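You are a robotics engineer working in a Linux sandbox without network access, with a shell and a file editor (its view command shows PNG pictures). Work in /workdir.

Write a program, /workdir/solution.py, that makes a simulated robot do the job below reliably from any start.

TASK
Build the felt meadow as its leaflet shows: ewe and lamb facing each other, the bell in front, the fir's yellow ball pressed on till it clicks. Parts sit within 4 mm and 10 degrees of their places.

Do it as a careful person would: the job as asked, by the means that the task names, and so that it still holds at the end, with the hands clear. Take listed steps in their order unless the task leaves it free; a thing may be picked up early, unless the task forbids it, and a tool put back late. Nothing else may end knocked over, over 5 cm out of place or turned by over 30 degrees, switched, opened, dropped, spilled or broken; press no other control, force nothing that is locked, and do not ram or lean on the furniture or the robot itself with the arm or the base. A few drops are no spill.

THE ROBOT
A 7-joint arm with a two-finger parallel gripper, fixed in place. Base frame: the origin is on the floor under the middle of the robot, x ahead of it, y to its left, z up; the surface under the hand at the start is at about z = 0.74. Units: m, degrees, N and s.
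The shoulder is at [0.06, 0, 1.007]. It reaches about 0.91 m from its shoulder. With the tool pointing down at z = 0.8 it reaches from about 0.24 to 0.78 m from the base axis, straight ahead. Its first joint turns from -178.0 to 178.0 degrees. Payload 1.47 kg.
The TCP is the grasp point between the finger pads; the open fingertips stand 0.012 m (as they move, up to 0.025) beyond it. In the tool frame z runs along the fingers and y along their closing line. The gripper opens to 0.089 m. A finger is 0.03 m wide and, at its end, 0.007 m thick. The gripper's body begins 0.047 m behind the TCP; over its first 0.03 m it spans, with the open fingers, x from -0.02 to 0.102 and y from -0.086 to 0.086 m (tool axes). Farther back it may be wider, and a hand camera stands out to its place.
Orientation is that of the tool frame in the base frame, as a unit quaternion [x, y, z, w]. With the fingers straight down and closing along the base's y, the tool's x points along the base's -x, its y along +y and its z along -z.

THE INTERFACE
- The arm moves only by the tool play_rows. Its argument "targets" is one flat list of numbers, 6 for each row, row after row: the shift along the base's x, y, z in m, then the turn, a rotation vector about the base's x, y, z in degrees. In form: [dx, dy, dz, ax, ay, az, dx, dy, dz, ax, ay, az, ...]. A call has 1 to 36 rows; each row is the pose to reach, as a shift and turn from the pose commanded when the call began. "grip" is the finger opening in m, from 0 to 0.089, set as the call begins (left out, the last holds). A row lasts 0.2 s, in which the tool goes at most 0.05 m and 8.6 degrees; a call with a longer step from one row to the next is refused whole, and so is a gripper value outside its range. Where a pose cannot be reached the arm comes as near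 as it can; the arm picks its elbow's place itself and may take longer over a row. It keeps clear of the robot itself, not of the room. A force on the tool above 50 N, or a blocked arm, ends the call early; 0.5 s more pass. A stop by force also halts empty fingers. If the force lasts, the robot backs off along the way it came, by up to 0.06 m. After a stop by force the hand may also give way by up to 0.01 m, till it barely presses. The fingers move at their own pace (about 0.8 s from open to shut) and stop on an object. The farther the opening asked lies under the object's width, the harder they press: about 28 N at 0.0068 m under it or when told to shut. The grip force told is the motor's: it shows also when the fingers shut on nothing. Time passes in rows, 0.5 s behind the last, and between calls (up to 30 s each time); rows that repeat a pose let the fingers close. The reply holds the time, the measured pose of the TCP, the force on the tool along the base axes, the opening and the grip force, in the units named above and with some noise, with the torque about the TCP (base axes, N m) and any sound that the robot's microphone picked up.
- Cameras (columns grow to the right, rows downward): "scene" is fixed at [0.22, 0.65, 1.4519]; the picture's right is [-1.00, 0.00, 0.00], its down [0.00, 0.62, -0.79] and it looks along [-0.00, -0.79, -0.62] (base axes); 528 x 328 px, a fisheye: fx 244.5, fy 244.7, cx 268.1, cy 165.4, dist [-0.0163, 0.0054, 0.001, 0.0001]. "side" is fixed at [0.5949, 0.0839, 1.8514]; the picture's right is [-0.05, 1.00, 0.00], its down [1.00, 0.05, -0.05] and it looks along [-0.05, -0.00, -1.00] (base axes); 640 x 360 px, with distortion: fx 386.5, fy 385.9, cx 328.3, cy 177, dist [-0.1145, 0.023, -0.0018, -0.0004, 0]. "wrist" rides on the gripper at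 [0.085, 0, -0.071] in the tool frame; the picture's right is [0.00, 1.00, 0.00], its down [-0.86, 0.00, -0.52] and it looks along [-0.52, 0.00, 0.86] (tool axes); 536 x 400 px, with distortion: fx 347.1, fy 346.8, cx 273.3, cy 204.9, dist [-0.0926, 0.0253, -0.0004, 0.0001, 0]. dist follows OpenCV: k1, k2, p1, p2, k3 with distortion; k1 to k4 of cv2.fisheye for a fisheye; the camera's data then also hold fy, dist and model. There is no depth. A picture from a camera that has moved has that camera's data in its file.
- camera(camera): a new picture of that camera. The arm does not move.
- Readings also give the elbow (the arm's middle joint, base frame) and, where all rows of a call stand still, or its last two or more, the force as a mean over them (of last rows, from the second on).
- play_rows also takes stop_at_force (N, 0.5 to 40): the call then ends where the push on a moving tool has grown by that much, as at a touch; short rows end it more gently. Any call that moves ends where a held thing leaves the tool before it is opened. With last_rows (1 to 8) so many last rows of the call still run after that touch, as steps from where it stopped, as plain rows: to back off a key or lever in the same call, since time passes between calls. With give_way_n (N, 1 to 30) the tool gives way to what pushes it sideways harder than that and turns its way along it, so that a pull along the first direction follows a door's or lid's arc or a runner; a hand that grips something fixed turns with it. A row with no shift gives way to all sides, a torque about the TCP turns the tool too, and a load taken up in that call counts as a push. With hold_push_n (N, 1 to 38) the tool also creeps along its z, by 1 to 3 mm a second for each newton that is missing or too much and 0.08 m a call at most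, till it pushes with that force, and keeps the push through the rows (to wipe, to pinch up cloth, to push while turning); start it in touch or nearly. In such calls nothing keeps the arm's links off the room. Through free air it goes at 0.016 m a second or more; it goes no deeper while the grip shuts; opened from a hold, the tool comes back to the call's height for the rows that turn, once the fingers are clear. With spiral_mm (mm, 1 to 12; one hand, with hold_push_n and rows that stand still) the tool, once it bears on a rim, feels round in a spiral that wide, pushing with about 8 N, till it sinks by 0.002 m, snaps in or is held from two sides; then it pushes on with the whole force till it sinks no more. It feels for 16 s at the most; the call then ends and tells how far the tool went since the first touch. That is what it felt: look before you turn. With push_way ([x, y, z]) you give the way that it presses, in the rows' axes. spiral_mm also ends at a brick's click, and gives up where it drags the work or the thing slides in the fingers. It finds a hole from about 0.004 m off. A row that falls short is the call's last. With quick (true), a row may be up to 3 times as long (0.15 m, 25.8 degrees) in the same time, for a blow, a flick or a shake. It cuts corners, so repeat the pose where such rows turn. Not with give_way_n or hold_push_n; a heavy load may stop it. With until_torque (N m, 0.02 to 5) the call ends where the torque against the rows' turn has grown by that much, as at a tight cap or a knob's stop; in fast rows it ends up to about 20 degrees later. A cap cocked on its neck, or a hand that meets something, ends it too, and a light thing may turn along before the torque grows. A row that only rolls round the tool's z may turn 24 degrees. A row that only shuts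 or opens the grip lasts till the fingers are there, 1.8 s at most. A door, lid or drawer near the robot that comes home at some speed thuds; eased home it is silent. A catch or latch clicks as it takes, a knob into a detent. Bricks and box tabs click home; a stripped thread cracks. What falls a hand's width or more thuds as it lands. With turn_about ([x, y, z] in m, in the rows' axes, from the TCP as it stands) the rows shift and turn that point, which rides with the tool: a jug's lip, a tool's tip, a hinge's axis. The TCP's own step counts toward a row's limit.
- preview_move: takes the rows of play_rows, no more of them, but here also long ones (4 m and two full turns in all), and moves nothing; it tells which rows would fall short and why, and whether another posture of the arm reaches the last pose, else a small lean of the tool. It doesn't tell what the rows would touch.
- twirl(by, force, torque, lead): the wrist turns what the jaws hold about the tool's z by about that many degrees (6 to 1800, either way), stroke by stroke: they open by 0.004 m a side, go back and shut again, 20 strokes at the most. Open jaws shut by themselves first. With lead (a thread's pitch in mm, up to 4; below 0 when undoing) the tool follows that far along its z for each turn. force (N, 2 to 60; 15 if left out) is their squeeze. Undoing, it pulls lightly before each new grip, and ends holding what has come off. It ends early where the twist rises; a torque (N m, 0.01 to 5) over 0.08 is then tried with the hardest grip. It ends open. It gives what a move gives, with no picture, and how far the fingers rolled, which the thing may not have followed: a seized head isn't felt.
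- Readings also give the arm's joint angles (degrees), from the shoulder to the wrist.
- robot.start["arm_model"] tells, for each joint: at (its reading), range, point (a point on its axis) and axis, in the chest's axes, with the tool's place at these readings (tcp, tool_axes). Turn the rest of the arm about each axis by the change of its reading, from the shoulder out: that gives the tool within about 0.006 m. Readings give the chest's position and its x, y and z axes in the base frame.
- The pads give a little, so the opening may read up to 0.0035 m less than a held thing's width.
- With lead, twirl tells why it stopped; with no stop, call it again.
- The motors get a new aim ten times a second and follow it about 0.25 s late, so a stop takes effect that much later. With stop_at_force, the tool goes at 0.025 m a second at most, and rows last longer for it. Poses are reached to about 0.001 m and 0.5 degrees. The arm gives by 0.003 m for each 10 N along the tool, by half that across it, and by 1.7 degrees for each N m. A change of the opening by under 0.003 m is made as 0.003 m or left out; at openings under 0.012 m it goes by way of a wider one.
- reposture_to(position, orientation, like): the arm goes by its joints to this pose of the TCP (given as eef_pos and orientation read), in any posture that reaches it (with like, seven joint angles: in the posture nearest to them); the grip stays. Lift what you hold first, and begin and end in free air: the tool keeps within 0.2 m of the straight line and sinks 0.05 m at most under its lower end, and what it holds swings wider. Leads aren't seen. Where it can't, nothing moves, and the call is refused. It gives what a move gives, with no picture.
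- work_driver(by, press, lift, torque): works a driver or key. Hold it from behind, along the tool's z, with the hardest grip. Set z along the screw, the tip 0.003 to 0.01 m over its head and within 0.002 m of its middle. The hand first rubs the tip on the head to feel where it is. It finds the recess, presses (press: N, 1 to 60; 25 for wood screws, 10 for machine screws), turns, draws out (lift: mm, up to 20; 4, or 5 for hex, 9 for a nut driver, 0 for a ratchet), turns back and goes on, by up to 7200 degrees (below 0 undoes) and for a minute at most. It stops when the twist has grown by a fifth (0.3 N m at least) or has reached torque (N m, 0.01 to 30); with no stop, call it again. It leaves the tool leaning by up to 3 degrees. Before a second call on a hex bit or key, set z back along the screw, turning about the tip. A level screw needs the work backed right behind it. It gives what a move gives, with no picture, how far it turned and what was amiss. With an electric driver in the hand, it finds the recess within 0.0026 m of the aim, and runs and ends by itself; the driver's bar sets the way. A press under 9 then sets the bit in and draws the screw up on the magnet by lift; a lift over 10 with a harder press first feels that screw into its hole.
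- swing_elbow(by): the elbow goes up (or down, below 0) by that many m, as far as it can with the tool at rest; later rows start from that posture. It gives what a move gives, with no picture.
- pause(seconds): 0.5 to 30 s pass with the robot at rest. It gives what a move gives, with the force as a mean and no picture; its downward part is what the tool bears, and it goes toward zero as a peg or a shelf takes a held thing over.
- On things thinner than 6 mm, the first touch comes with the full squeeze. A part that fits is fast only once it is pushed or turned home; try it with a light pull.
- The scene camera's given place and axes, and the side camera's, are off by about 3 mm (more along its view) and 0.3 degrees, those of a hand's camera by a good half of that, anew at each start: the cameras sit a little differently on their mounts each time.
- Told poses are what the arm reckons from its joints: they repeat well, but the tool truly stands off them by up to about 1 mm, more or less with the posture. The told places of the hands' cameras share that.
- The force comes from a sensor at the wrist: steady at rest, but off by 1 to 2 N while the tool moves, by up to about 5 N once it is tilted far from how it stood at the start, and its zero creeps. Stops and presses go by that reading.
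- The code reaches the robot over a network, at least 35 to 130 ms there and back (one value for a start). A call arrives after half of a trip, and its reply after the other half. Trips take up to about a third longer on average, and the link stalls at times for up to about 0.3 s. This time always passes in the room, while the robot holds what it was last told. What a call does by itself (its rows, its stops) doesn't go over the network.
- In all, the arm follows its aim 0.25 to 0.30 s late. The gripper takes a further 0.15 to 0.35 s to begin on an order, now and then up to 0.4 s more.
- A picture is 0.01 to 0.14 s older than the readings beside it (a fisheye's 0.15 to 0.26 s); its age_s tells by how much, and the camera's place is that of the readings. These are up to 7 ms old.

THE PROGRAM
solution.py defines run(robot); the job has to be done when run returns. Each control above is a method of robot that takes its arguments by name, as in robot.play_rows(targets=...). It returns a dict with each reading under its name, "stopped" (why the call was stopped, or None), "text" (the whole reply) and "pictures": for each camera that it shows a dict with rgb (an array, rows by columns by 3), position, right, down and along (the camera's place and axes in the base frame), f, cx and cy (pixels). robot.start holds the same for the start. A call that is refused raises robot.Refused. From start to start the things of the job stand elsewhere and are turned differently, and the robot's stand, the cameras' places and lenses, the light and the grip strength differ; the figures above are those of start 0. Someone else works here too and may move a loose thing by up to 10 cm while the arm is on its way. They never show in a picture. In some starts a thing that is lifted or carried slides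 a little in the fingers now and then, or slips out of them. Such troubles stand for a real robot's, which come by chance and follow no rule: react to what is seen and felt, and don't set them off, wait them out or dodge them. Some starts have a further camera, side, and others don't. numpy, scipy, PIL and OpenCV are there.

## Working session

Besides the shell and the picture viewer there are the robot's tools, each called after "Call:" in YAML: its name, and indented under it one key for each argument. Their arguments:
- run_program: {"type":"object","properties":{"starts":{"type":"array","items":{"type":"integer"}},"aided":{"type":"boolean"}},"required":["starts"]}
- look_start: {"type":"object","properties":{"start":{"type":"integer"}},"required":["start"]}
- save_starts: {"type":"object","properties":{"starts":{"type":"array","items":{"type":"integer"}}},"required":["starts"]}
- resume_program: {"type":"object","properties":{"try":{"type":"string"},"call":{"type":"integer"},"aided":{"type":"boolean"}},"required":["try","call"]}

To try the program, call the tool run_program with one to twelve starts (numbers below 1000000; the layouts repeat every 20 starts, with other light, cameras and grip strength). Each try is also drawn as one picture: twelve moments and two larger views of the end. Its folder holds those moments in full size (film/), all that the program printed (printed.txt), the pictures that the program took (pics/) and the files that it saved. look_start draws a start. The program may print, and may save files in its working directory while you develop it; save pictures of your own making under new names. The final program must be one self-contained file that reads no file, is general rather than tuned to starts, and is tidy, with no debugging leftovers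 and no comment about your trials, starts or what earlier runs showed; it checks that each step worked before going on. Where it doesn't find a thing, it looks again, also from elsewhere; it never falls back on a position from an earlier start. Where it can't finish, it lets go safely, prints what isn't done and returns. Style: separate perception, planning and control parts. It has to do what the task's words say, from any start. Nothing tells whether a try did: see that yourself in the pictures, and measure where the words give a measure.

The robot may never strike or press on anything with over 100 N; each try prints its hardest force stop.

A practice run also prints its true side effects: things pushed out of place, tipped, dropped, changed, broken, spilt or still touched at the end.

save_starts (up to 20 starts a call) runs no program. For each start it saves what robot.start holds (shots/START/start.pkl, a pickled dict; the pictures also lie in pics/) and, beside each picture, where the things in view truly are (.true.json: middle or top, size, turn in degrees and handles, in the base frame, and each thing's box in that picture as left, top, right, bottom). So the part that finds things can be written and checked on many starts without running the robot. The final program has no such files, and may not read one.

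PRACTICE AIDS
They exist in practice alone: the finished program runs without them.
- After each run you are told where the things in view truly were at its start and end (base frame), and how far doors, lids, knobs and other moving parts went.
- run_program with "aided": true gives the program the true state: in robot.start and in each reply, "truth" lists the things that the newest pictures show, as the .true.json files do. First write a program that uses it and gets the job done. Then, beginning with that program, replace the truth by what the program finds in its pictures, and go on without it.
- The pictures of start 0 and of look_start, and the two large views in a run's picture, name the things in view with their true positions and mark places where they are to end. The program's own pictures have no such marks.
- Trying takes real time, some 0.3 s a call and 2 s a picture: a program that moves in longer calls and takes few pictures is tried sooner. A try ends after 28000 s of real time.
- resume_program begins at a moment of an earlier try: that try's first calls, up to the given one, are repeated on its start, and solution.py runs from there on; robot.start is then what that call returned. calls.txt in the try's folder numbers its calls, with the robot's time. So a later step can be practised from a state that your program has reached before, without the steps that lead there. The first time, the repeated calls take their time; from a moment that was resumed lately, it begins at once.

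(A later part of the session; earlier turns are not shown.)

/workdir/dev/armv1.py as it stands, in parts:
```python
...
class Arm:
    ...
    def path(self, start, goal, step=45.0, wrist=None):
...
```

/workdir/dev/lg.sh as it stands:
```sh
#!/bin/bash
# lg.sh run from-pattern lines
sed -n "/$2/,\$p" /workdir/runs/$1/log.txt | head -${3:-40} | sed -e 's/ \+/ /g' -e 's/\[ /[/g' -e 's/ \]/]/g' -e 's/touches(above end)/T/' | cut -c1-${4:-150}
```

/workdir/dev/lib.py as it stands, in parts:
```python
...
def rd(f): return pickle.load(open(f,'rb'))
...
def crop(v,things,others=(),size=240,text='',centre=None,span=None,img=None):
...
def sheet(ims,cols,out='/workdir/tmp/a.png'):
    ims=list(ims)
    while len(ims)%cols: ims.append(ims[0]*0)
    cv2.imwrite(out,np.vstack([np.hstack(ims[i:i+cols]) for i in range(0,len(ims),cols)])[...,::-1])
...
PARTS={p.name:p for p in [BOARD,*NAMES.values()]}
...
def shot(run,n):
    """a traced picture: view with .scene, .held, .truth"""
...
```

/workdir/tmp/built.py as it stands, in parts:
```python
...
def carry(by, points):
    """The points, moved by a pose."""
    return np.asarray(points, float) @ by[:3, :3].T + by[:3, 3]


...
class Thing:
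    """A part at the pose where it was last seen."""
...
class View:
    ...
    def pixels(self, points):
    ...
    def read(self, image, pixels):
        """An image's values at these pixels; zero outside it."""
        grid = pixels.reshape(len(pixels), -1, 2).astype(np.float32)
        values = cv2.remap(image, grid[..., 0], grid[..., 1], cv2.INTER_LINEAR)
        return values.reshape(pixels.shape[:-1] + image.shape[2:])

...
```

View /workdir/tmp/a.png

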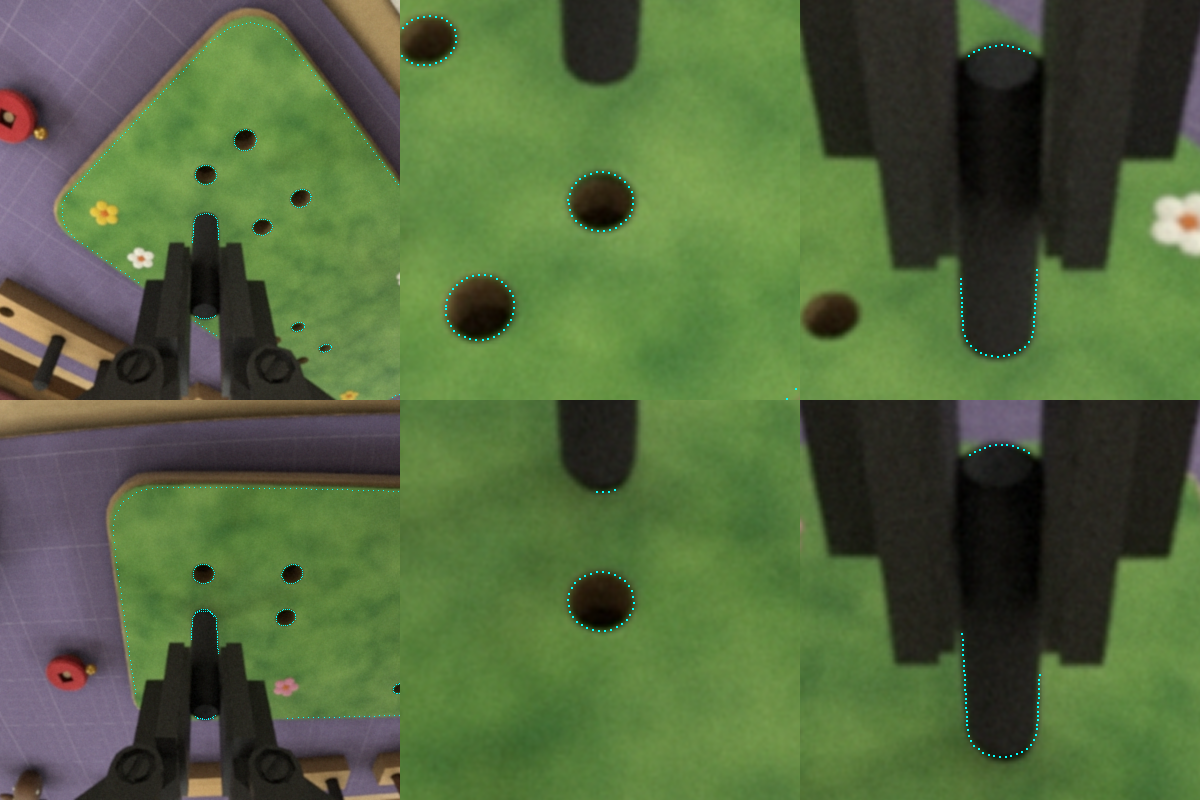

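Call:
run_program:
  starts: [13,0,1,5,7,10,14,15,17,18,3,8]
  aided: true

```text
start 13: the program ran to its end; ended at 1382 s after 841 calls; force stops 0; side effects: none; picture: runs/022_start13/film.png
truly, at the start (base frame, m): meadow slab middle [0.602, 0.374, 0.761], turned -48.0 degrees; black leg middle [0.381, 0.354, 0.779], turned -45.0 degrees; black leg middle [0.412, 0.323, 0.779], turned -45.0 degrees; black leg middle [0.443, 0.292, 0.779], turned -45.0 degrees; black leg middle [0.474, 0.261, 0.779], turned -45.0 degrees; ewe body middle [0.451, 0.607, 0.785], turned -27.0 degrees; ewe head middle [0.275, 0.548, 0.754], turned 47.0 degrees; bell collar middle [0.435, 0.492, 0.76], turned -35.0 degrees; tail pompom middle [0.32, 0.394, 0.757], turned -45.0 degrees; brown leg middle [0.515, 0.22, 0.774], turned -45.0 degrees; brown leg middle [0.547, 0.189, 0.774], turned -45.0 degrees; brown leg middle [0.578, 0.158, 0.774], turned -45.0 degrees; brown leg middle [0.609, 0.127, 0.774], turned -45.0 degrees; lamb body middle [0.653, 0.031, 0.775], turned -176.0 degrees; lamb head middle [0.28, 0.452, 0.761], turned 27.0 degrees; fir trunk middle [0.707, 0.128, 0.816], turned -45.0 degrees
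truly, at the end (base frame, m): meadow slab middle [0.602, 0.374, 0.761], turned -48.0 degrees; black leg middle [0.533, 0.462, 0.785], turned -65.0 degrees; black leg middle [0.553, 0.48, 0.785], turned -34.0 degrees; black leg middle [0.563, 0.428, 0.785], turned -34.0 degrees; black leg middle [0.583, 0.446, 0.785], turned -35.0 degrees; ewe body middle [0.558, 0.454, 0.838], turned -48.0 degrees; ewe head middle [0.582, 0.428, 0.877], turned -48.0 degrees; bell collar middle [0.579, 0.431, 0.859], turned -47.0 degrees; tail pompom middle [0.535, 0.48, 0.86], turned -82.0 degrees; brown leg middle [0.6, 0.301, 0.78], turned -34.0 degrees; brown leg middle [0.615, 0.314, 0.78], turned -35.0 degrees; lamb body middle [0.598, 0.319, 0.818], turned 132.0 degrees; lamb head middle [0.576, 0.343, 0.844], turned 131.0 degrees; fir trunk middle [0.703, 0.313, 0.822], turned -48.0 degrees; largest fir tier middle [0.704, 0.313, 0.805], turned -24.0 degrees; large fir tier middle [0.703, 0.313, 0.825], turned -114.0 degrees
st tier is not to be seen
Trouble with the smallest tier: the smallest tier does not sit in its place
Trouble with the smallest tier: the smallest tier is not to be seen
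Trouble with the smallest tier: the smallest tier is not to be seen
Trouble with the smallest tier: the smallest tier is not to be seen
Trouble with the smallest tier: the smallest tier does not sit in its place
Trouble with the smallest tier: the smallest tier is not to be seen
Trouble with the smallest tier: the smallest tier does not sit in its place
Trouble with the smallest tier: the smallest tier is not to be seen
Stopped: the smallest tier could not be put in its place
Not done: smallest tier
[1382s c841] END cpu 173

start 0: the program ran to its end; ended at 1172 s after 692 calls; force stops 0; side effects: none; picture: runs/022_start0/film.png
truly, at the start (base frame, m): meadow slab middle [0.566, 0.17, 0.761], turned -45.0 degrees; black leg middle [0.346, 0.178, 0.779], turned -45.0 degrees; black leg middle [0.377, 0.147, 0.779], turned -45.0 degrees; black leg middle [0.408, 0.115, 0.779], turned -45.0 degrees; black leg middle [0.439, 0.084, 0.779], turned -45.0 degrees; ewe body middle [0.4, 0.443, 0.785], turned 157.0 degrees; ewe head middle [0.307, 0.394, 0.763], turned -164.0 degrees; bell collar middle [0.4, 0.316, 0.76], turned -35.0 degrees; tail pompom middle [0.37, 0.231, 0.757], turned -113.0 degrees; brown leg middle [0.48, 0.043, 0.774], turned -45.0 degrees; brown leg middle [0.511, 0.012, 0.774], turned -45.0 degrees; brown leg middle [0.542, -0.019, 0.774], turned -45.0 degrees; brown leg middle [0.573, -0.05, 0.774], turned -45.0 degrees; lamb body middle [0.712, -0.208, 0.773], turned -79.0 degrees; lamb head middle [0.221, 0.346, 0.759], turned 1.0 degrees; fir trunk middle [0.672, -0.049, 0.816], turned -45.0 degrees
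truly, at the end (base frame, m): meadow slab middle [0.566, 0.17, 0.761], turned -45.0 degrees; ewe body middle [0.516, 0.248, 0.838], turned -44.0 degrees; ewe head middle [0.542, 0.223, 0.877], turned -45.0 degrees; bell collar middle [0.539, 0.226, 0.859], turned -45.0 degrees; tail pompom middle [0.492, 0.272, 0.86], turned 129.0 degrees; lamb body middle [0.565, 0.115, 0.818], turned 135.0 degrees; lamb head middle [0.542, 0.138, 0.844], turned 135.0 degrees; fir trunk middle [0.67, 0.115, 0.822], turned -50.0 degrees; largest fir tier middle [0.67, 0.115, 0.805], turned -35.0 degrees; large fir tier middle [0.671, 0.115, 0.825], turned -35.0 degrees; small fir tier middle [0.67, 0.116, 0.845], turned 29.0 degrees; smallest fir tier middle [0.67, 0.116, 0.865], turned 0.0 degrees; felt top ball middle [0.671, 0.11, 0.89], turned 82.0 degrees; yellow t-shirt middle [0.173, 0.474, 0.769], its own corners (two of the hem, then the upper outer ends) [[0.156, 0.413, 0.742], [0.117, 0.467, 0.742], [0.1, 0.52, 0.744], [0.209, 0.476, 0.741]], the middle of its top edge [0.129, 0.517, 0.767], 21% lying open
truly, parts that move: red buttons drawer slides from 0 (shut) to 129 (open) mm: 0 at the start, 0 to 0 on the way, 0 at the end; red beads drawer slides from 0 (shut) to 129 (open) mm: 0 at the start, 0 to 0 on the way, 0 at the end; red thread drawer slides from 0 (shut) to 129 (open) mm: 0 at the start, 0 to 0 on the way, 0 at the end; red bobbins drawer slides from 0 (shut) to 129 (open) mm: 0 at the start, 0 to 0 on the way, 0 at the end
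ace
Trouble with the yellow ball: the yellow ball is not where it was
Trouble with the yellow ball: the yellow ball is not where it was
Trouble with the yellow ball: the yellow ball is not where it was
Trouble with the yellow ball: the yellow ball is not where it was
Trouble with the yellow ball: the yellow ball is not where it was
Trouble with the yellow ball: the yellow ball is not where it was
Trouble with the yellow ball: the yellow ball is not where it was
Trouble with the yellow ball: the yellow ball is not where it was
Trouble with the yellow ball: the yellow ball is not where it was
Stopped: the yellow ball could not be put in its place
Not done: yellow ball
[1172s c692] END cpu 126

start 1: the program ran to its end; ended at 702 s after 453 calls; force stops 0; side effects: none; picture: runs/022_start1/film.png
truly, at the start (base frame, m): meadow slab middle [0.566, 0.241, 0.761], turned -45.0 degrees; black leg middle [0.346, 0.248, 0.779], turned -45.0 degrees; black leg middle [0.377, 0.217, 0.779], turned -45.0 degrees; black leg middle [0.408, 0.186, 0.779], turned -45.0 degrees; black leg middle [0.439, 0.155, 0.779], turned -45.0 degrees; ewe body middle [0.448, 0.471, 0.785], turned 22.0 degrees; ewe head middle [0.351, 0.511, 0.763], turned -179.0 degrees; bell collar middle [0.4, 0.386, 0.76], turned -35.0 degrees; tail pompom middle [0.324, 0.277, 0.757], turned 149.0 degrees; brown leg middle [0.542, 0.052, 0.774], turned -45.0 degrees; brown leg middle [0.573, 0.021, 0.774], turned -45.0 degrees; lamb body middle [0.665, -0.127, 0.775], turned -68.0 degrees; lamb head middle [0.235, 0.386, 0.761], turned -44.0 degrees; fir trunk middle [0.672, 0.021, 0.816], turned -45.0 degrees; largest fir tier middle [0.781, 0.018, 0.759], turned -45.0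 degrees; large fir tier middle [0.494, 0.028, 0.759], turned -52.0 degrees
truly, at the end (base frame, m): meadow slab middle [0.566, 0.241, 0.761], turned -45.0 degrees; black leg middle [0.49, 0.325, 0.785], turned -59.0 degrees; black leg middle [0.51, 0.344, 0.785], turned -33.0 degrees; black leg middle [0.523, 0.293, 0.785], turned -45.0 degrees; black leg middle [0.542, 0.312, 0.785], turned -14.0 degrees; ewe body middle [0.517, 0.319, 0.838], turned -45.0 degrees; ewe head middle [0.542, 0.293, 0.877], turned -44.0 degrees; bell collar middle [0.539, 0.296, 0.859], turned -45.0 degrees; tail pompom middle [0.493, 0.343, 0.86], turned 129.0 degrees; lamb body middle [0.564, 0.186, 0.818], turned 135.0 degrees; lamb head middle [0.541, 0.21, 0.844], turned 135.0 degrees; fir trunk middle [0.669, 0.186, 0.822], turned -31.0 degrees; largest fir tier middle [0.669, 0.187, 0.805], turned -26.0 degrees; large fir tier middle [0.67, 0.187, 0.825], turned -36.0 degrees; small fir tier middle [0.909, 0.068, 0.758], turned 35.0 degrees; smallest fir tier middle [0.705, 0.113, 0.759], turned 46.0 degrees
no way to grip the small tier
Trouble with the small tier: there is no way to grip the small tier
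Trouble with the small tier: there is no way to grip the small tier
Trouble with the small tier: there is no way to grip the small tier
Trouble with the small tier: there is no way to grip the small tier
Trouble with the small tier: there is no way to grip the small tier
Trouble with the small tier: there is no way to grip the small tier
Trouble with the small tier: there is no way to grip the small tier
Trouble with the small tier: there is no way to grip the small tier
Stopped: the small tier could not be put in its place
Not done: small tier, smallest tier, yellow ball
[702s c453] END cpu 81

start 5: the program ran to its end; ended at 761 s after 484 calls; force stops 0; side effects: none; picture: runs/022_start5/film.png
truly, at the start (base frame, m): meadow slab middle [0.566, 0.311, 0.761], turned -45.0 degrees; black leg middle [0.346, 0.319, 0.779], turned -45.0 degrees; black leg middle [0.377, 0.288, 0.779], turned -45.0 degrees; black leg middle [0.408, 0.257, 0.779], turned -45.0 degrees; black leg middle [0.439, 0.226, 0.779], turned -45.0 degrees; ewe body middle [0.418, 0.582, 0.785], turned 47.0 degrees; ewe head middle [0.337, 0.505, 0.763], turned 106.0 degrees; bell collar middle [0.4, 0.457, 0.76], turned -35.0 degrees; tail pompom middle [0.445, 0.531, 0.757], turned 22.0 degrees; brown leg middle [0.48, 0.185, 0.774], turned -45.0 degrees; brown leg middle [0.511, 0.154, 0.774], turned -45.0 degrees; brown leg middle [0.542, 0.123, 0.774], turned -45.0 degrees; brown leg middle [0.573, 0.091, 0.774], turned -45.0 degrees; lamb body middle [0.622, 0.015, 0.775], turned 17.0 degrees; lamb head middle [0.264, 0.397, 0.761], turned 123.0 degrees; fir trunk middle [0.672, 0.092, 0.816], turned -45.0 degrees
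truly, at the end (base frame, m): meadow slab middle [0.566, 0.311, 0.761], turned -45.0 degrees; black leg middle [0.49, 0.396, 0.785], turned -60.0 degrees; black leg middle [0.509, 0.415, 0.785], turned -46.0 degrees; black leg middle [0.523, 0.363, 0.785], turned -45.0 degrees; black leg middle [0.542, 0.383, 0.785], turned 0.0 degrees; ewe body middle [0.516, 0.389, 0.838], turned -46.0 degrees; ewe head middle [0.541, 0.364, 0.877], turned -45.0 degrees; bell collar middle [0.538, 0.366, 0.859], turned -46.0 degrees; tail pompom middle [0.492, 0.414, 0.86], turned 10.0 degrees; brown leg middle [0.543, 0.264, 0.78], turned -30.0 degrees; brown leg middle [0.557, 0.278, 0.78], turned -45.0 degrees; lamb body middle [0.564, 0.256, 0.818], turned 136.0 degrees; lamb head middle [0.541, 0.279, 0.844], turned 134.0 degrees; fir trunk middle [0.669, 0.257, 0.822], turned -29.0 degrees; largest fir tier middle [0.67, 0.257, 0.805], turned -31.0 degrees; large fir tier middle [0.67, 0.257, 0.825], turned 34.0 degrees
The meadow is built.
[760s c484] END cpu 52

start 7: the program ran to its end; ended at 759 s after 504 calls; force stops 0; side effects: none; picture: runs/022_start7/film.png
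truly, at the start (base frame, m): meadow slab middle [0.566, 0.311, 0.761], turned -45.0 degrees; black leg middle [0.346, 0.319, 0.779], turned -45.0 degrees; black leg middle [0.377, 0.288, 0.779], turned -45.0 degrees; black leg middle [0.408, 0.257, 0.779], turned -45.0 degrees; black leg middle [0.439, 0.226, 0.779], turned -45.0 degrees; ewe body middle [0.375, 0.598, 0.785], turned -167.0 degrees; ewe head middle [0.256, 0.493, 0.763], turned -40.0 degrees; bell collar middle [0.4, 0.457, 0.76], turned -35.0 degrees; tail pompom middle [0.457, 0.508, 0.757], turned -154.0 degrees; brown leg middle [0.48, 0.185, 0.774], turned -45.0 degrees; brown leg middle [0.511, 0.153, 0.774], turned -45.0 degrees; brown leg middle [0.542, 0.122, 0.774], turned -45.0 degrees; brown leg middle [0.573, 0.091, 0.774], turned -45.0 degrees; lamb body middle [0.737, -0.022, 0.775], turned 88.0 degrees; lamb head middle [0.354, 0.393, 0.761], turned 134.0 degrees; fir trunk middle [0.672, 0.092, 0.816], turned -45.0 degrees
truly, at the end (base frame, m): meadow slab middle [0.566, 0.311, 0.761], turned -45.0 degrees; black leg middle [0.51, 0.415, 0.785], turned -31.0 degrees; black leg middle [0.523, 0.363, 0.785], turned -45.0 degrees; black leg middle [0.542, 0.382, 0.785], turned -30.0 degrees; ewe body middle [0.516, 0.389, 0.838], turned -45.0 degrees; ewe head middle [0.542, 0.364, 0.877], turned -45.0 degrees; bell collar middle [0.538, 0.367, 0.859], turned -45.0 degrees; tail pompom middle [0.493, 0.414, 0.86], turned -170.0 degrees; lamb body middle [0.565, 0.256, 0.818], turned 135.0 degrees; lamb head middle [0.542, 0.279, 0.844], turned 135.0 degrees; fir trunk middle [0.67, 0.257, 0.822], turned -31.0 degrees; largest fir tier middle [0.67, 0.257, 0.805], turned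 -30.0 degrees; large fir tier middle [0.67, 0.257, 0.825], turned 81.0 degrees; small fir tier middle [0.67, 0.257, 0.845], turned 88.0 degrees; smallest fir tier middle [0.669, 0.257, 0.865], turned 132.0 degrees; felt top ball middle [0.67, 0.257, 0.885], turned -5.0 degrees
The meadow is built.
[759s c504] END cpu 52

start 10: the program ran to its end; ended at 522 s after 360 calls; force stops 0; side effects: none; picture: runs/022_start10/film.png
truly, at the start (base frame, m): meadow slab middle [0.46, 0.276, 0.761], turned -45.0 degrees; black leg middle [0.24, 0.284, 0.779], turned -45.0 degrees; black leg middle [0.271, 0.253, 0.779], turned -45.0 degrees; black leg middle [0.302, 0.221, 0.779], turned -45.0 degrees; black leg middle [0.333, 0.19, 0.779], turned -45.0 degrees; ewe body middle [0.268, 0.539, 0.785], turned 141.0 degrees; ewe head middle [0.124, 0.431, 0.763], turned -73.0 degrees; bell collar middle [0.294, 0.422, 0.76], turned -35.0 degrees; tail pompom middle [0.235, 0.441, 0.757], turned 128.0 degrees; brown leg middle [0.374, 0.149, 0.774], turned -45.0 degrees; brown leg middle [0.405, 0.118, 0.774], turned -45.0 degrees; brown leg middle [0.436, 0.087, 0.774], turned -45.0 degrees; brown leg middle [0.467, 0.056, 0.774], turned -45.0 degrees; lamb body middle [0.573, -0.081, 0.775], turned -62.0 degrees; lamb head middle [0.175, 0.375, 0.761], turned 158.0 degrees; fir trunk middle [0.566, 0.057, 0.816], turned -45.0 degrees
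truly, at the end (base frame, m): meadow slab middle [0.46, 0.276, 0.761], turned -45.0 degrees; black leg middle [0.384, 0.36, 0.785], turned -60.0 degrees; black leg middle [0.403, 0.379, 0.785], turned -45.0 degrees; black leg middle [0.416, 0.328, 0.785], turned -45.0 degrees; black leg middle [0.436, 0.347, 0.785], turned -30.0 degrees; ewe body middle [0.41, 0.354, 0.838], turned -45.0 degrees; ewe head middle [0.124, 0.431, 0.763], turned -73.0 degrees; bell collar middle [0.294, 0.422, 0.76], turned -35.0 degrees; tail pompom middle [0.228, 0.438, 0.757], turned 104.0 degrees; lamb body middle [0.458, 0.221, 0.818], turned 134.0 degrees; lamb head middle [0.205, 0.317, 0.761], turned -142.0 degrees; fir trunk middle [0.566, 0.057, 0.816], turned -45.0 degrees; largest fir tier middle [0.675, 0.053, 0.759], turned -45.0 degrees; large fir tier middle [0.675, 0.174, 0.759], turned -45.0 degrees; small fir tier middle [0.75, 0.124, 0.759], turned -132.0 degrees; smallest fir tier middle [0.593, 0.098, 0.759], turned -78.0 degrees
t the tool; the commanded pose is now the measured one
Trouble with the tail pompom: stopped in row 3: the held thing left the tool; the commanded pose is now the measured one
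Trouble with the tail pompom: the grip on the tail pompom is not as planned
Trouble with the tail pompom: stopped in row 4: the held thing left the tool; the commanded pose is now the measured one
Trouble with the tail pompom: stopped in row 1: the held thing left the tool; the commanded pose is now the measured one
Stopped: the tail pompom could not be put in its place
Not done: tail pompom, collar, ewe's head, lamb's head, trunk, largest tier, large tier, small tier, smallest tier, yellow ball
[522s c360] END cpu 33

start 14: the program ran to its end; ended at 1128 s after 635 calls; force stops 0; side effects: none; picture: runs/022_start14/film.png
truly, at the start (base frame, m): meadow slab middle [0.566, 0.241, 0.761], turned -45.0 degrees; black leg middle [0.346, 0.248, 0.779], turned -45.0 degrees; black leg middle [0.377, 0.217, 0.779], turned -45.0 degrees; black leg middle [0.408, 0.186, 0.779], turned -45.0 degrees; black leg middle [0.439, 0.155, 0.779], turned -45.0 degrees; ewe body middle [0.384, 0.535, 0.785], turned 134.0 degrees; ewe head middle [0.257, 0.419, 0.763], turned 134.0 degrees; bell collar middle [0.4, 0.386, 0.76], turned -35.0 degrees; tail pompom middle [0.352, 0.313, 0.757], turned -108.0 degrees; brown leg middle [0.48, 0.114, 0.774], turned -45.0 degrees; brown leg middle [0.511, 0.083, 0.774], turned -45.0 degrees; brown leg middle [0.542, 0.052, 0.774], turned -45.0 degrees; brown leg middle [0.573, 0.021, 0.774], turned -45.0 degrees; lamb body middle [0.688, -0.098, 0.775], turned 122.0 degrees; lamb head middle [0.237, 0.331, 0.761], turned 137.0 degrees; fir trunk middle [0.672, 0.021, 0.816], turned -45.0 degrees
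truly, at the end (base frame, m): meadow slab middle [0.566, 0.241, 0.761], turned -45.0 degrees; black leg middle [0.49, 0.325, 0.785], turned -46.0 degrees; black leg middle [0.509, 0.344, 0.785], turned -46.0 degrees; black leg middle [0.523, 0.293, 0.785], turned -46.0 degrees; black leg middle [0.542, 0.312, 0.785], turned 4.0 degrees; ewe body middle [0.516, 0.319, 0.838], turned -45.0 degrees; ewe head middle [0.541, 0.293, 0.877], turned -44.0 degrees; bell collar middle [0.538, 0.297, 0.859], turned -44.0 degrees; tail pompom middle [0.492, 0.343, 0.86], turned -137.0 degrees; brown leg middle [0.582, 0.182, 0.78], turned -34.0 degrees; lamb body middle [0.564, 0.186, 0.818], turned 135.0 degrees; lamb head middle [0.541, 0.209, 0.844], turned 135.0 degrees; fir trunk middle [0.67, 0.186, 0.822], turned -33.0 degrees; largest fir tier middle [0.669, 0.187, 0.805], turned -26.0 degrees; large fir tier middle [0.67, 0.186, 0.825], turned -103.0 degrees; small fir tier middle [0.67, 0.186, 0.845], turned -121.0 degrees
here is no way to grip the yellow ball
Trouble with the yellow ball: there is no way to grip the yellow ball
Trouble with the yellow ball: there is no way to grip the yellow ball
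Trouble with the yellow ball: there is no way to grip the yellow ball
Trouble with the yellow ball: there is no way to grip the yellow ball
Trouble with the yellow ball: there is no way to grip the yellow ball
Trouble with the yellow ball: there is no way to grip the yellow ball
Trouble with the yellow ball: there is no way to grip the yellow ball
Trouble with the yellow ball: there is no way to grip the yellow ball
Stopped: the yellow ball could not be put in its place
Not done: yellow ball
[1128s c635] END cpu 86

start 15: the program ran to its end; ended at 919 s after 588 calls; force stops 0; side effects: none; picture: runs/022_start15/film.png
truly, at the start (base frame, m): meadow slab middle [0.59, 0.349, 0.761], turned -44.0 degrees; black leg middle [0.37, 0.354, 0.779], turned -44.0 degrees; black leg middle [0.402, 0.323, 0.779], turned -44.0 degrees; black leg middle [0.433, 0.292, 0.779], turned -44.0 degrees; black leg middle [0.465, 0.262, 0.779], turned -44.0 degrees; ewe body middle [0.458, 0.572, 0.785], turned 125.0 degrees; ewe head middle [0.392, 0.648, 0.763], turned 166.0 degrees; bell collar middle [0.422, 0.492, 0.76], turned -34.0 degrees; tail pompom middle [0.366, 0.422, 0.757], turned -3.0 degrees; brown leg middle [0.507, 0.221, 0.774], turned -44.0 degrees; brown leg middle [0.538, 0.191, 0.774], turned -44.0 degrees; brown leg middle [0.57, 0.16, 0.774], turned -44.0 degrees; brown leg middle [0.601, 0.129, 0.774], turned -44.0 degrees; lamb body middle [0.67, 0.047, 0.775], turned 88.0 degrees; lamb head middle [0.227, 0.484, 0.761], turned -141.0 degrees; fir trunk middle [0.7, 0.132, 0.816], turned -44.0 degrees
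truly, at the end (base frame, m): meadow slab middle [0.59, 0.349, 0.761], turned -44.0 degrees; black leg middle [0.513, 0.433, 0.785], turned -58.0 degrees; black leg middle [0.532, 0.452, 0.785], turned -30.0 degrees; black leg middle [0.546, 0.4, 0.785], turned -44.0 degrees; black leg middle [0.565, 0.42, 0.785], turned -29.0 degrees; ewe body middle [0.539, 0.427, 0.838], turned -44.0 degrees; ewe head middle [0.566, 0.402, 0.877], turned -44.0 degrees; bell collar middle [0.562, 0.405, 0.859], turned -44.0 degrees; tail pompom middle [0.515, 0.45, 0.86], turned -6.0 degrees; lamb body middle [0.59, 0.294, 0.818], turned 136.0 degrees; lamb head middle [0.566, 0.317, 0.844], turned 136.0 degrees; fir trunk middle [0.695, 0.289, 0.825], turned -32.0 degrees; largest fir tier middle [0.695, 0.291, 0.807], turned -43.0 degrees; large fir tier middle [0.695, 0.289, 0.827], turned -50.0 degrees; small fir tier middle [0.695, 0.286, 0.847], turned 152.0 degrees; smallest fir tier middle [0.695, 0.284, 0.867], turned -79.0 degrees
Trouble with the yellow ball: the yellow ball does not sit in its place
Trouble with the yellow ball: there is no way to grip the yellow ball
Trouble with the yellow ball: there is no way to grip the yellow ball
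Trouble with the yellow ball: the arm falls short
Trouble with the yellow ball: the arm falls short
Trouble with the yellow ball: the arm falls short
Trouble with the yellow ball: the arm falls short
Trouble with the yellow ball: the arm falls short
Trouble with the yellow ball: the arm falls short
Trouble with the yellow ball: the arm falls short
Stopped: the yellow ball could not be put in its place
Not done: yellow ball
[918s c588] END cpu 65

start 17: the program ran to its end; ended at 934 s after 557 calls; force stops 0; side effects: none; picture: runs/022_start17/film.png
truly, at the start (base frame, m): meadow slab middle [0.424, 0.311, 0.761], turned -45.0 degrees; black leg middle [0.204, 0.319, 0.779], turned -45.0 degrees; black leg middle [0.235, 0.288, 0.779], turned -45.0 degrees; black leg middle [0.266, 0.257, 0.779], turned -45.0 degrees; black leg middle [0.298, 0.226, 0.779], turned -45.0 degrees; ewe body middle [0.32, 0.526, 0.785], turned -88.0 degrees; ewe head middle [0.093, 0.429, 0.763], turned 113.0 degrees; bell collar middle [0.258, 0.457, 0.76], turned -35.0 degrees; tail pompom middle [0.159, 0.361, 0.757], turned -50.0 degrees; brown leg middle [0.339, 0.185, 0.774], turned -45.0 degrees; brown leg middle [0.37, 0.154, 0.774], turned -45.0 degrees; brown leg middle [0.401, 0.122, 0.774], turned -45.0 degrees; brown leg middle [0.432, 0.091, 0.774], turned -45.0 degrees; lamb body middle [0.536, -0.064, 0.775], turned 111.0 degrees; lamb head middle [0.213, 0.39, 0.761], turned 106.0 degrees; fir trunk middle [0.53, 0.092, 0.816], turned -45.0 degrees
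truly, at the end (base frame, m): meadow slab middle [0.424, 0.311, 0.761], turned -45.0 degrees; black leg middle [0.349, 0.396, 0.785], turned -59.0 degrees; black leg middle [0.368, 0.415, 0.785], turned -45.0 degrees; black leg middle [0.381, 0.363, 0.785], turned -59.0 degrees; black leg middle [0.4, 0.382, 0.785], turned -29.0 degrees; ewe body middle [0.375, 0.389, 0.838], turned -45.0 degrees; ewe head middle [0.4, 0.364, 0.877], turned -44.0 degrees; bell collar middle [0.397, 0.367, 0.859], turned -46.0 degrees; tail pompom middle [0.351, 0.414, 0.86], turned -112.0 degrees; brown leg middle [0.416, 0.278, 0.78], turned -2.0 degrees; brown leg middle [0.44, 0.253, 0.78], turned -33.0 degrees; lamb body middle [0.422, 0.256, 0.818], turned 135.0 degrees; lamb head middle [0.399, 0.279, 0.844], turned 133.0 degrees; fir trunk middle [0.45, 0.319, 0.797], turned 61.0 degrees; largest fir tier middle [0.465, 0.312, 0.8], turned -104.0 degrees; large fir tier middle [0.44, 0.323, 0.796], turned 39.0 degrees
r is not where it was
Trouble with the smallest tier: the smallest tier is not where it was
Trouble with the smallest tier: the smallest tier is not where it was
Trouble with the smallest tier: the smallest tier is not where it was
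Trouble with the smallest tier: the smallest tier is not where it was
Trouble with the smallest tier: the smallest tier is not where it was
Trouble with the smallest tier: the smallest tier is not where it was
Trouble with the smallest tier: the smallest tier is not where it was
Trouble with the smallest tier: the smallest tier is not where it was
Stopped: the smallest tier could not be put in its place
Not done: smallest tier, yellow ball
[934s c557] END cpu 116

start 18: the program ran to its end; ended at 795 s after 492 calls; force stops 0; side effects: none; picture: runs/022_start18/film.png
truly, at the start (base frame, m): meadow slab middle [0.53, 0.205, 0.761], turned -45.0 degrees; black leg middle [0.31, 0.213, 0.779], turned -45.0 degrees; black leg middle [0.341, 0.182, 0.779], turned -45.0 degrees; black leg middle [0.373, 0.151, 0.779], turned -45.0 degrees; black leg middle [0.404, 0.12, 0.779], turned -45.0 degrees; ewe body middle [0.364, 0.482, 0.785], turned -180.0 degrees; ewe head middle [0.213, 0.384, 0.763], turned -135.0 degrees; bell collar middle [0.364, 0.351, 0.76], turned -35.0 degrees; tail pompom middle [0.398, 0.404, 0.757], turned 151.0 degrees; brown leg middle [0.445, 0.079, 0.774], turned -45.0 degrees; brown leg middle [0.476, 0.048, 0.774], turned -45.0 degrees; brown leg middle [0.507, 0.016, 0.774], turned -45.0 degrees; brown leg middle [0.538, -0.015, 0.774], turned -45.0 degrees; lamb body middle [0.587, -0.112, 0.775], turned -77.0 degrees; lamb head middle [0.236, 0.304, 0.761], turned -90.0 degrees; fir trunk middle [0.636, -0.014, 0.816], turned -45.0 degrees
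truly, at the end (base frame, m): meadow slab middle [0.53, 0.205, 0.761], turned -45.0 degrees; black leg middle [0.455, 0.29, 0.785], turned -60.0 degrees; black leg middle [0.474, 0.309, 0.785], turned -30.0 degrees; black leg middle [0.487, 0.257, 0.785], turned -44.0 degrees; black leg middle [0.506, 0.276, 0.785], turned -15.0 degrees; ewe body middle [0.481, 0.284, 0.838], turned -45.0 degrees; ewe head middle [0.506, 0.258, 0.877], turned -45.0 degrees; bell collar middle [0.503, 0.262, 0.859], turned -45.0 degrees; brown leg middle [0.522, 0.172, 0.78], turned 14.0 degrees; brown leg middle [0.532, 0.132, 0.78], turned -32.0 degrees; brown leg middle [0.546, 0.147, 0.78], turned -32.0 degrees; lamb body middle [0.53, 0.15, 0.818], turned 135.0 degrees; lamb head middle [0.507, 0.173, 0.844], turned 135.0 degrees; fir trunk middle [0.634, 0.151, 0.822], turned -30.0 degrees; largest fir tier middle [0.635, 0.151, 0.805], turned -27.0 degrees; large fir tier middle [0.634, 0.151, 0.825], turned -61.0 degrees
Trouble with the ewe's head: the ewe's head is not where it was
Trouble with the small tier: there is no free way
Trouble with the small tier: there is no free way
Trouble with the small tier: there is no free way
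Trouble with the small tier: there is no free way
Stopped: the small tier could not be put in its place
Not done: small tier, smallest tier, yellow ball
[795s c492] END cpu 63

start 3: the program ran to its end; ended at 1009 s after 647 calls; force stops 0; side effects: none; picture: runs/022_start3/film.png
truly, at the start (base frame, m): meadow slab middle [0.456, 0.318, 0.761], turned 140.0 degrees; black leg middle [0.204, 0.319, 0.779], turned -45.0 degrees; black leg middle [0.235, 0.288, 0.779], turned -45.0 degrees; black leg middle [0.266, 0.257, 0.779], turned -45.0 degrees; black leg middle [0.298, 0.226, 0.779], turned -45.0 degrees; ewe body middle [0.257, 0.604, 0.785], turned 141.0 degrees; ewe head middle [0.12, 0.538, 0.759], turned -104.0 degrees; bell collar middle [0.258, 0.457, 0.76], turned -35.0 degrees; tail pompom middle [0.208, 0.45, 0.757], turned 158.0 degrees; brown leg middle [0.339, 0.185, 0.774], turned -45.0 degrees; brown leg middle [0.37, 0.154, 0.774], turned -45.0 degrees; brown leg middle [0.401, 0.122, 0.774], turned -45.0 degrees; brown leg middle [0.432, 0.091, 0.774], turned -45.0 degrees; lamb body middle [0.53, -0.041, 0.775], turned 160.0 degrees; lamb head middle [0.081, 0.45, 0.761], turned -42.0 degrees; fir trunk middle [0.53, 0.092, 0.816], turned -45.0 degrees
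truly, at the end (base frame, m): meadow slab middle [0.456, 0.318, 0.761], turned 140.0 degrees; black leg middle [0.539, 0.24, 0.785], turned -85.0 degrees; black leg middle [0.521, 0.219, 0.785], turned -53.0 degrees; black leg middle [0.504, 0.27, 0.785], turned -54.0 degrees; black leg middle [0.486, 0.249, 0.785], turned -54.0 degrees; ewe body middle [0.513, 0.245, 0.838], turned 140.0 degrees; ewe head middle [0.485, 0.268, 0.877], turned 140.0 degrees; bell collar middle [0.489, 0.264, 0.859], turned 140.0 degrees; tail pompom middle [0.539, 0.223, 0.86], turned 88.0 degrees; lamb body middle [0.452, 0.372, 0.818], turned -40.0 degrees; lamb head middle [0.478, 0.351, 0.844], turned -40.0 degrees; fir trunk middle [0.348, 0.362, 0.822], turned -5.0 degrees; largest fir tier middle [0.348, 0.363, 0.805], turned -5.0 degrees; large fir tier middle [0.347, 0.362, 0.825], turned -6.0 degrees; small fir tier middle [0.348, 0.363, 0.845], turned -95.0 degrees; smallest fir tier middle [0.348, 0.362, 0.865], turned -7.0 degrees
le with the yellow ball: the yellow ball does not sit in its place
Trouble with the yellow ball: the fingers met something at the yellow ball
Trouble with the yellow ball: stopped in row 4: the held thing left the tool; the commanded pose is now the measured one
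Trouble with the yellow ball: the yellow ball does not sit in its place
Trouble with the yellow ball: the yellow ball is not where it was
Trouble with the yellow ball: the yellow ball is not where it was
Trouble with the yellow ball: the yellow ball is not where it was
Trouble with the yellow ball: the yellow ball is not where it was
Stopped: the yellow ball could not be put in its place
Not done: yellow ball
[1009s c648] END cpu 81

start 8: the program ran to its end; ended at 572 s after 371 calls; force stops 0; side effects: none; picture: runs/022_start8/film.png
truly, at the start (base frame, m): meadow slab middle [0.459, 0.347, 0.761], turned -45.0 degrees; black leg middle [0.24, 0.354, 0.779], turned -45.0 degrees; black leg middle [0.271, 0.323, 0.779], turned -45.0 degrees; black leg middle [0.302, 0.292, 0.779], turned -45.0 degrees; black leg middle [0.333, 0.261, 0.779], turned -45.0 degrees; ewe body middle [0.267, 0.648, 0.785], turned 171.0 degrees; ewe head middle [0.358, 0.558, 0.763], turned 10.0 degrees; bell collar middle [0.294, 0.492, 0.76], turned -35.0 degrees; tail pompom middle [0.093, 0.543, 0.748], turned 38.0 degrees; brown leg middle [0.374, 0.22, 0.774], turned -45.0 degrees; brown leg middle [0.405, 0.189, 0.774], turned -45.0 degrees; brown leg middle [0.436, 0.158, 0.774], turned -45.0 degrees; brown leg middle [0.467, 0.127, 0.774], turned -45.0 degrees; lamb body middle [0.513, 0.015, 0.775], turned -89.0 degrees; lamb head middle [0.184, 0.434, 0.761], turned -119.0 degrees; fir trunk middle [0.566, 0.127, 0.816], turned -45.0 degrees
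truly, at the end (base frame, m): meadow slab middle [0.46, 0.347, 0.761], turned -45.0 degrees; black leg middle [0.403, 0.45, 0.785], turned -44.0 degrees; black leg middle [0.417, 0.399, 0.785], turned -45.0 degrees; black leg middle [0.436, 0.418, 0.785], turned -45.0 degrees; ewe body middle [0.41, 0.424, 0.838], turned -44.0 degrees; ewe head middle [0.358, 0.558, 0.763], turned 10.0 degrees; bell collar middle [0.294, 0.492, 0.76], turned -35.0 degrees; tail pompom middle [0.396, 0.443, 0.86], turned 156.0 degrees; brown leg middle [0.451, 0.313, 0.78], turned 1.0 degrees; brown leg middle [0.476, 0.289, 0.78], turned -34.0 degrees; lamb body middle [0.458, 0.291, 0.818], turned 135.0 degrees; lamb head middle [0.188, 0.434, 0.761], turned -112.0 degrees; fir trunk middle [0.566, 0.128, 0.816], turned -45.0 degrees; largest fir tier middle [0.675, 0.124, 0.759], turned -45.0 degrees; large fir tier middle [0.675, 0.244, 0.759], turned -45.0 degrees; small fir tier middle [0.749, 0.145, 0.759], turned 22.0 degrees
Trouble with the tail pompom: the tail pompom does not sit in its place
Trouble with the tail pompom: the tail pompom is not where it was
Trouble with the tail pompom: the tail pompom is not where it was
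Trouble with the tail pompom: the tail pompom is not where it was
Trouble with the tail pompom: the tail pompom is not where it was
Trouble with the tail pompom: the tail pompom is not where it was
Trouble with the tail pompom: the tail pompom is not where it was
Stopped: the tail pompom could not be put in its place
Not done: tail pompom, collar, ewe's head, lamb's head, trunk, largest tier, large tier, small tier, smallest tier, yellow ball
[572s c371] END cpu 48
```

```bash
cd /workdir; for s in 13 0 1 5 7 10 14 15 17 18 3 8; do echo "== $s"; grep -n "^Trouble\|HEARD" runs/022_start$s/log.txt | sed -e 's/Trouble with the //' -e 's/; the commanded.*//' -e 's/^[0-9]*://' -e 's/\[[0-9]*s c[0-9]*\] *//' -e 's/stopped in row [0-9]*: //' | uniq -c | sed 's/ \+/ /g' | head -7 | cut -c1-100; done
```

```text
== 13
 1 HEARD : snap
 1 smallest tier: the smallest tier does not sit in its place
 1 smallest tier: the smallest tier is not to be seen
 1 smallest tier: the smallest tier does not sit in its place
 3 smallest tier: the smallest tier is not to be seen
 1 smallest tier: the smallest tier does not sit in its place
 1 smallest tier: the smallest tier is not to be seen
== 0
 1 yellow ball: the yellow ball does not sit in its place
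 9 yellow ball: the yellow ball is not where it was
== 1
 10 small tier: there is no way to grip the small tier
== 5
 1 HEARD : snap
== 7
 1 HEARD : snap
== 10
 4 tail pompom: the grip on the tail pompom is not as planned
 2 tail pompom: the held thing left the tool
 1 tail pompom: the grip on the tail pompom is not as planned
 2 tail pompom: the held thing left the tool
== 14
 1 yellow ball: the yellow ball does not sit in its place
 9 yellow ball: there is no way to grip the yellow ball
== 15
 1 yellow ball: the yellow ball does not sit in its place
 2 yellow ball: there is no way to grip the yellow ball
 7 yellow ball: the arm falls short
== 17
 1 ewe's body: the grip on the ewe's body is not as planned
 1 tail pompom: the grip on the tail pompom is not as planned
 1 smallest tier: the smallest tier is not in the hand as planned
 9 smallest tier: the smallest tier is not where it was
== 18
 1 ewe's head: the ewe's head is not where it was
 4 small tier: there is no free way
== 3
 1 yellow ball: the yellow ball does not sit in its place
 1 yellow ball: the fingers met something at the yellow ball
 1 yellow ball: the held thing left the tool
 1 yellow ball: the yellow ball does not sit in its place
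 4 yellow ball: the yellow ball is not where it was
== 8
 1 tail pompom: the tail pompom does not sit in its place
 6 tail pompom: the tail pompom is not where it was
```

```bash
cd /workdir && dev/lg.sh 022_start7 "update largest" 48 135
```

```text
[530s c358] v69 update largest tier True d[-1. -0.1 -0.2] tilt0 m1.00/0.99/0.91 TRUE[-0.2 -0.5 -0.2] tilt0
[532s c360] v70 update largest tier True d[0.1 -0.1 0.3] tilt0 m1.00/0.98/0.92 m1.00/0.99/0.83 TRUE[-0.3 -0.3 -0.5] tilt0
[542s c366] TAKE largest tier h0 at[-4. 0. 17.3] ang[7. -7.5 -0.] w57.3 gf27.7
[545s c368] v71 held d[-0. -0. -0.4] r[0.1 -2.8 0.] m0.97/0.90/0.93 TRUE[-0.5 -0.1 0.9] tilt1
[545s c368] v71 base d[0.3 0.4 0.] r[-0.1 0.2 -0.] m1.00/0.66/0.84
[557s c372] insert True short24.1 T[] ang[8.5 -10.3 0.2] F[0.4 0.3 -0.3]
[563s c376] v72 seated largest tier ok d[1. 0.6 2.4] r[-0.6 0.4 0.] m0.87/0.99/0.92 TRUE[0.4 -0.1 -0.6] tilt0
[567s c378] v73 update large tier False d[0.6 -0. 1.6] tilt1 m1.00/0.96/0.94 TRUE[-0.1 0.5 -5.] tilt0
[570s c380] v74 update large tier True d[-0.4 0.1 -4.5] tilt0 m1.00/0.98/0.88 m1.00/0.98/0.84 TRUE[0.3 0.4 -0.5] tilt0
[582s c389] TAKE large tier h0 at[-8. 0. 20.3] ang[-10.6 -30. 0.] w48.9 gf27.8
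[585s c391] v75 held d[0.5 -0.1 -0.5] r[0.3 -1.4 0.] m0.96/0.89/0.84 TRUE[-0.9 -0.1 1.2] tilt0
[585s c391] v75 base d[0.1 -0.3 0.] r[0.1 0. -0.] m0.28/0.99/0.87
[601s c398] insert True short0.0 T[7.1] ang[-7.1 -31.6 0.] F[0.1 0.2 0.1]
[607s c402] v76 seated large tier ok d[1.6 -0.1 1.2] r[0.7 0.6 -0.] m0.89/0.98/0.63 TRUE[0.4 0. -0.6] tilt0
[611s c404] v77 update small tier False d[-0.9 -0.5 5.9] tilt0 m1.00/0.94/0.94 TRUE[0.3 -0.3 -6.1] tilt0
[613s c406] v78 update small tier False d[0.2 0.4 -1.8] tilt0 m1.00/0.94/0.90 m1.00/0.95/0.95 TRUE[0.1 -0.7 -4.3] tilt0
[616s c408] v79 update small tier False d[0.1 0. 0.7] tilt0 m1.00/0.95/0.96 m1.00/0.95/0.93 TRUE[0. -0.8 -5.] tilt0
[618s c410] v80 update small tier False d[0. -0.1 0.4] tilt0 m1.00/0.94/0.91 m1.00/0.94/0.84 TRUE[0. -0.6 -5.4] tilt0
[632s c419] TAKE small tier h0 at[0. 0. 21.5] ang[-0.6 -37. 0.1] w38.7 gf28.3
[634s c421] v81 held d[-0.7 0.4 1.5] r[0.1 0.3 -0.] m0.95/0.77/0.75 TRUE[-2.4 0.1 3.1] tilt1
[634s c421] v81 base d[0.6 0.4 0.] r[-0.2 0.3 -0.] m0.29/0.99/0.90
[648s c427] insert True short0.0 T[9.2, 9.1] ang[-7.1 -37.4 0.5] F[0.5 0.3 0.7]
[654s c431] v82 seated small tier ok d[0.8 -1.2 1.3] r[0.8 0.9 -0.] m0.85/0.96/0.61 
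[657s c433] v83 update smallest tier False d[0.6 1. 3.8] tilt3 m1.00/0.93/0.94 
[660s c435] v84 update smallest tier True d[-1.7 -1. -3.8] tilt0 m1.00/0.95/0.92 m1.00/0.94/0.86 
[670s c441] TAKE smallest tier h0 at[0. 0. 20.6] ang[53.4 0. 0.] w30.3 gf28.0
[672s c443] v85 held d[-0.3 -0. 0.4] r[0. 0.2 -0.] m0.98/0.87/0.93 
[672s c443] v85 base d[-0.1 -0.5 0.] r[0.2 -0. 0.] m0.31/0.99/0.95
[683s c449] insert True short0.0 T[5.4] ang[53.8 0.9 0.] F[0.4 0.2 1.1]
[688s c453] v86 seated smallest tier ok d[0.2 0.6 1.] r[-1. 1.2 0.] m0.80/0.95/0.56 
[691s c455] v87 update yellow ball True d[-0.7 -0.7 -2.3] tilt0 m1.00/0.96/0.98 TRUE[0.4 0.5 -0.1] tilt0
[692s c457] v88 update yellow ball True d[-0.2 -0. -0.5] tilt2 m1.00/0.96/0.98 m1.00/0.97/0.98 TRUE[0.6 0.5 0.3] tilt0
[703s c464] TAKE yellow ball h0 at[4. 0. 19.1] ang[14.6 1.6 0.3] w18.9 gf4.3
[705s c466] v89 held d[-0.5 -0.1 0.2] r[-0. -0.1 -0.] m0.83/0.75/0.69 
[705s c466] v89 base d[-0.2 0.2 0.] r[-0.1 -0.1 -0.] m0.17/0.97/0.97
[715s c473] insert True short0.0 T[13.3, 12.4] ang[8.7 0.3 0.2] F[0.5 -0.3 0.4]
[721s c477] v90 seated yellow ball ok d[0.8 -0.8 2.8] r[0.3 0.4 0.] m1.00/0.99/0.92 
[724s c479] v91 seated yellow ball ok d[0.1 -0.1 1.7] r[0. 0.1 0.] m1.00/0.99/0.88 
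[742s c494] HEARD : snap
[743s c495] PRESSED yellow ball click True
[746s c497] v92 seated yellow ball ok d[0.6 -0.9 1.8] r[0.4 0.3 -0.] m1.00/0.99/0.93 
[754s c503] v95 seated ewe's body ok d[-1.2 -0.3 -0.] r[-0.1 -0.3 0.2] m0.69/0.97/0.91 TRUE[-1.6 -1.1 0.2] tilt0 yaw0
[754s c503] v95 seated lamb's body ok d[0.1 -0.7 -1.1] r[-0.2 -0.6 0.1] m0.80/0.95/0.90 TRUE[0.5 -1.1 0.1] tilt0 yaw0
[754s c503] v95 seated tail pompom ok d[0.8 -0.2 0.] r[0.1 0.3 0.] m1.00/0.98/0.66 TRUE[1. -0.1 0.5] tilt0
[754s c503] v95 seated collar ok d[0.4 -0.2 0.] r[-0.2 0.3 -0.8] m0.17/0.80/0.94 TRUE[0.3 -1.2 0.2] tilt0 yaw0
[754s c503] v95 seated ewe's head ok d[0.6 -0.5 0.4] r[0.5 0.4 0.6] m1.00/0.94/0.81 TRUE[0.7 -0.5 0.1] tilt0 yaw0
[754s c503] v95 seated lamb's head ok d[0.3 0.3 1.5] r[-0.6 0.6 0.2] m1.00/0.89/0.76 TRUE[0.3 -0.1 0.7] tilt0 yaw0
[754s c503] v95 seated largest tier ok d[1.1 0.1 -0.] r[-0.7 0.6 0.] m0.52/0.99/0.87 TRUE[0.3 -0. -0.6] tilt0
```

```bash
cd /workdir && cat > tmp/s2.py <<'E'
exec(open('/workdir/dev/lib.py').read())
# run part-name n...: crop of that part (as known after the view, from the next record) with and without overlay
run,name=sys.argv[1:3]; ims=[]; ims2=[]; ns=list(map(int,sys.argv[3:]))
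for n in ns:
    v=shot(run,n); nx=rd(f'/workdir/runs/{run}/v{n+1:03d}.pkl') if os.path.exists(f'/workdir/runs/{run}/v{n+1:03d}.pkl') else v.r
    c=[Thing(PARTS[a],q) for a,q in nx['things'] if a==name] or [t for t in v.scene.things+[v.held] if t and t.part.name==name]
    t=c[0]; sz=1200//max(len(ns),4); uv=v.pixels(carry(t.pose,t.part.corners)); span=(uv.max(0)-uv.min(0)).max()*1.7+14
    ims.append(crop(v,[t],[],sz,text=f'v{n}',span=span)); a=crop(v,[t],[],sz,span=span); 
    m=(uv.max(0)+uv.min(0))/2; sc=sz/span; ims2.append(cv2.warpAffine(v.rgb,np.array([[-sc,0,sz/2+m[0]*sc],[0,-sc,sz/2+m[1]*sc]]),(sz,sz),flags=cv2.INTER_CUBIC))
sheet(ims+ims2,len(ns))
E
python tmp/s2.py 022_start7 "small tier" 77 78 79 80
```

```text
(no output)
```

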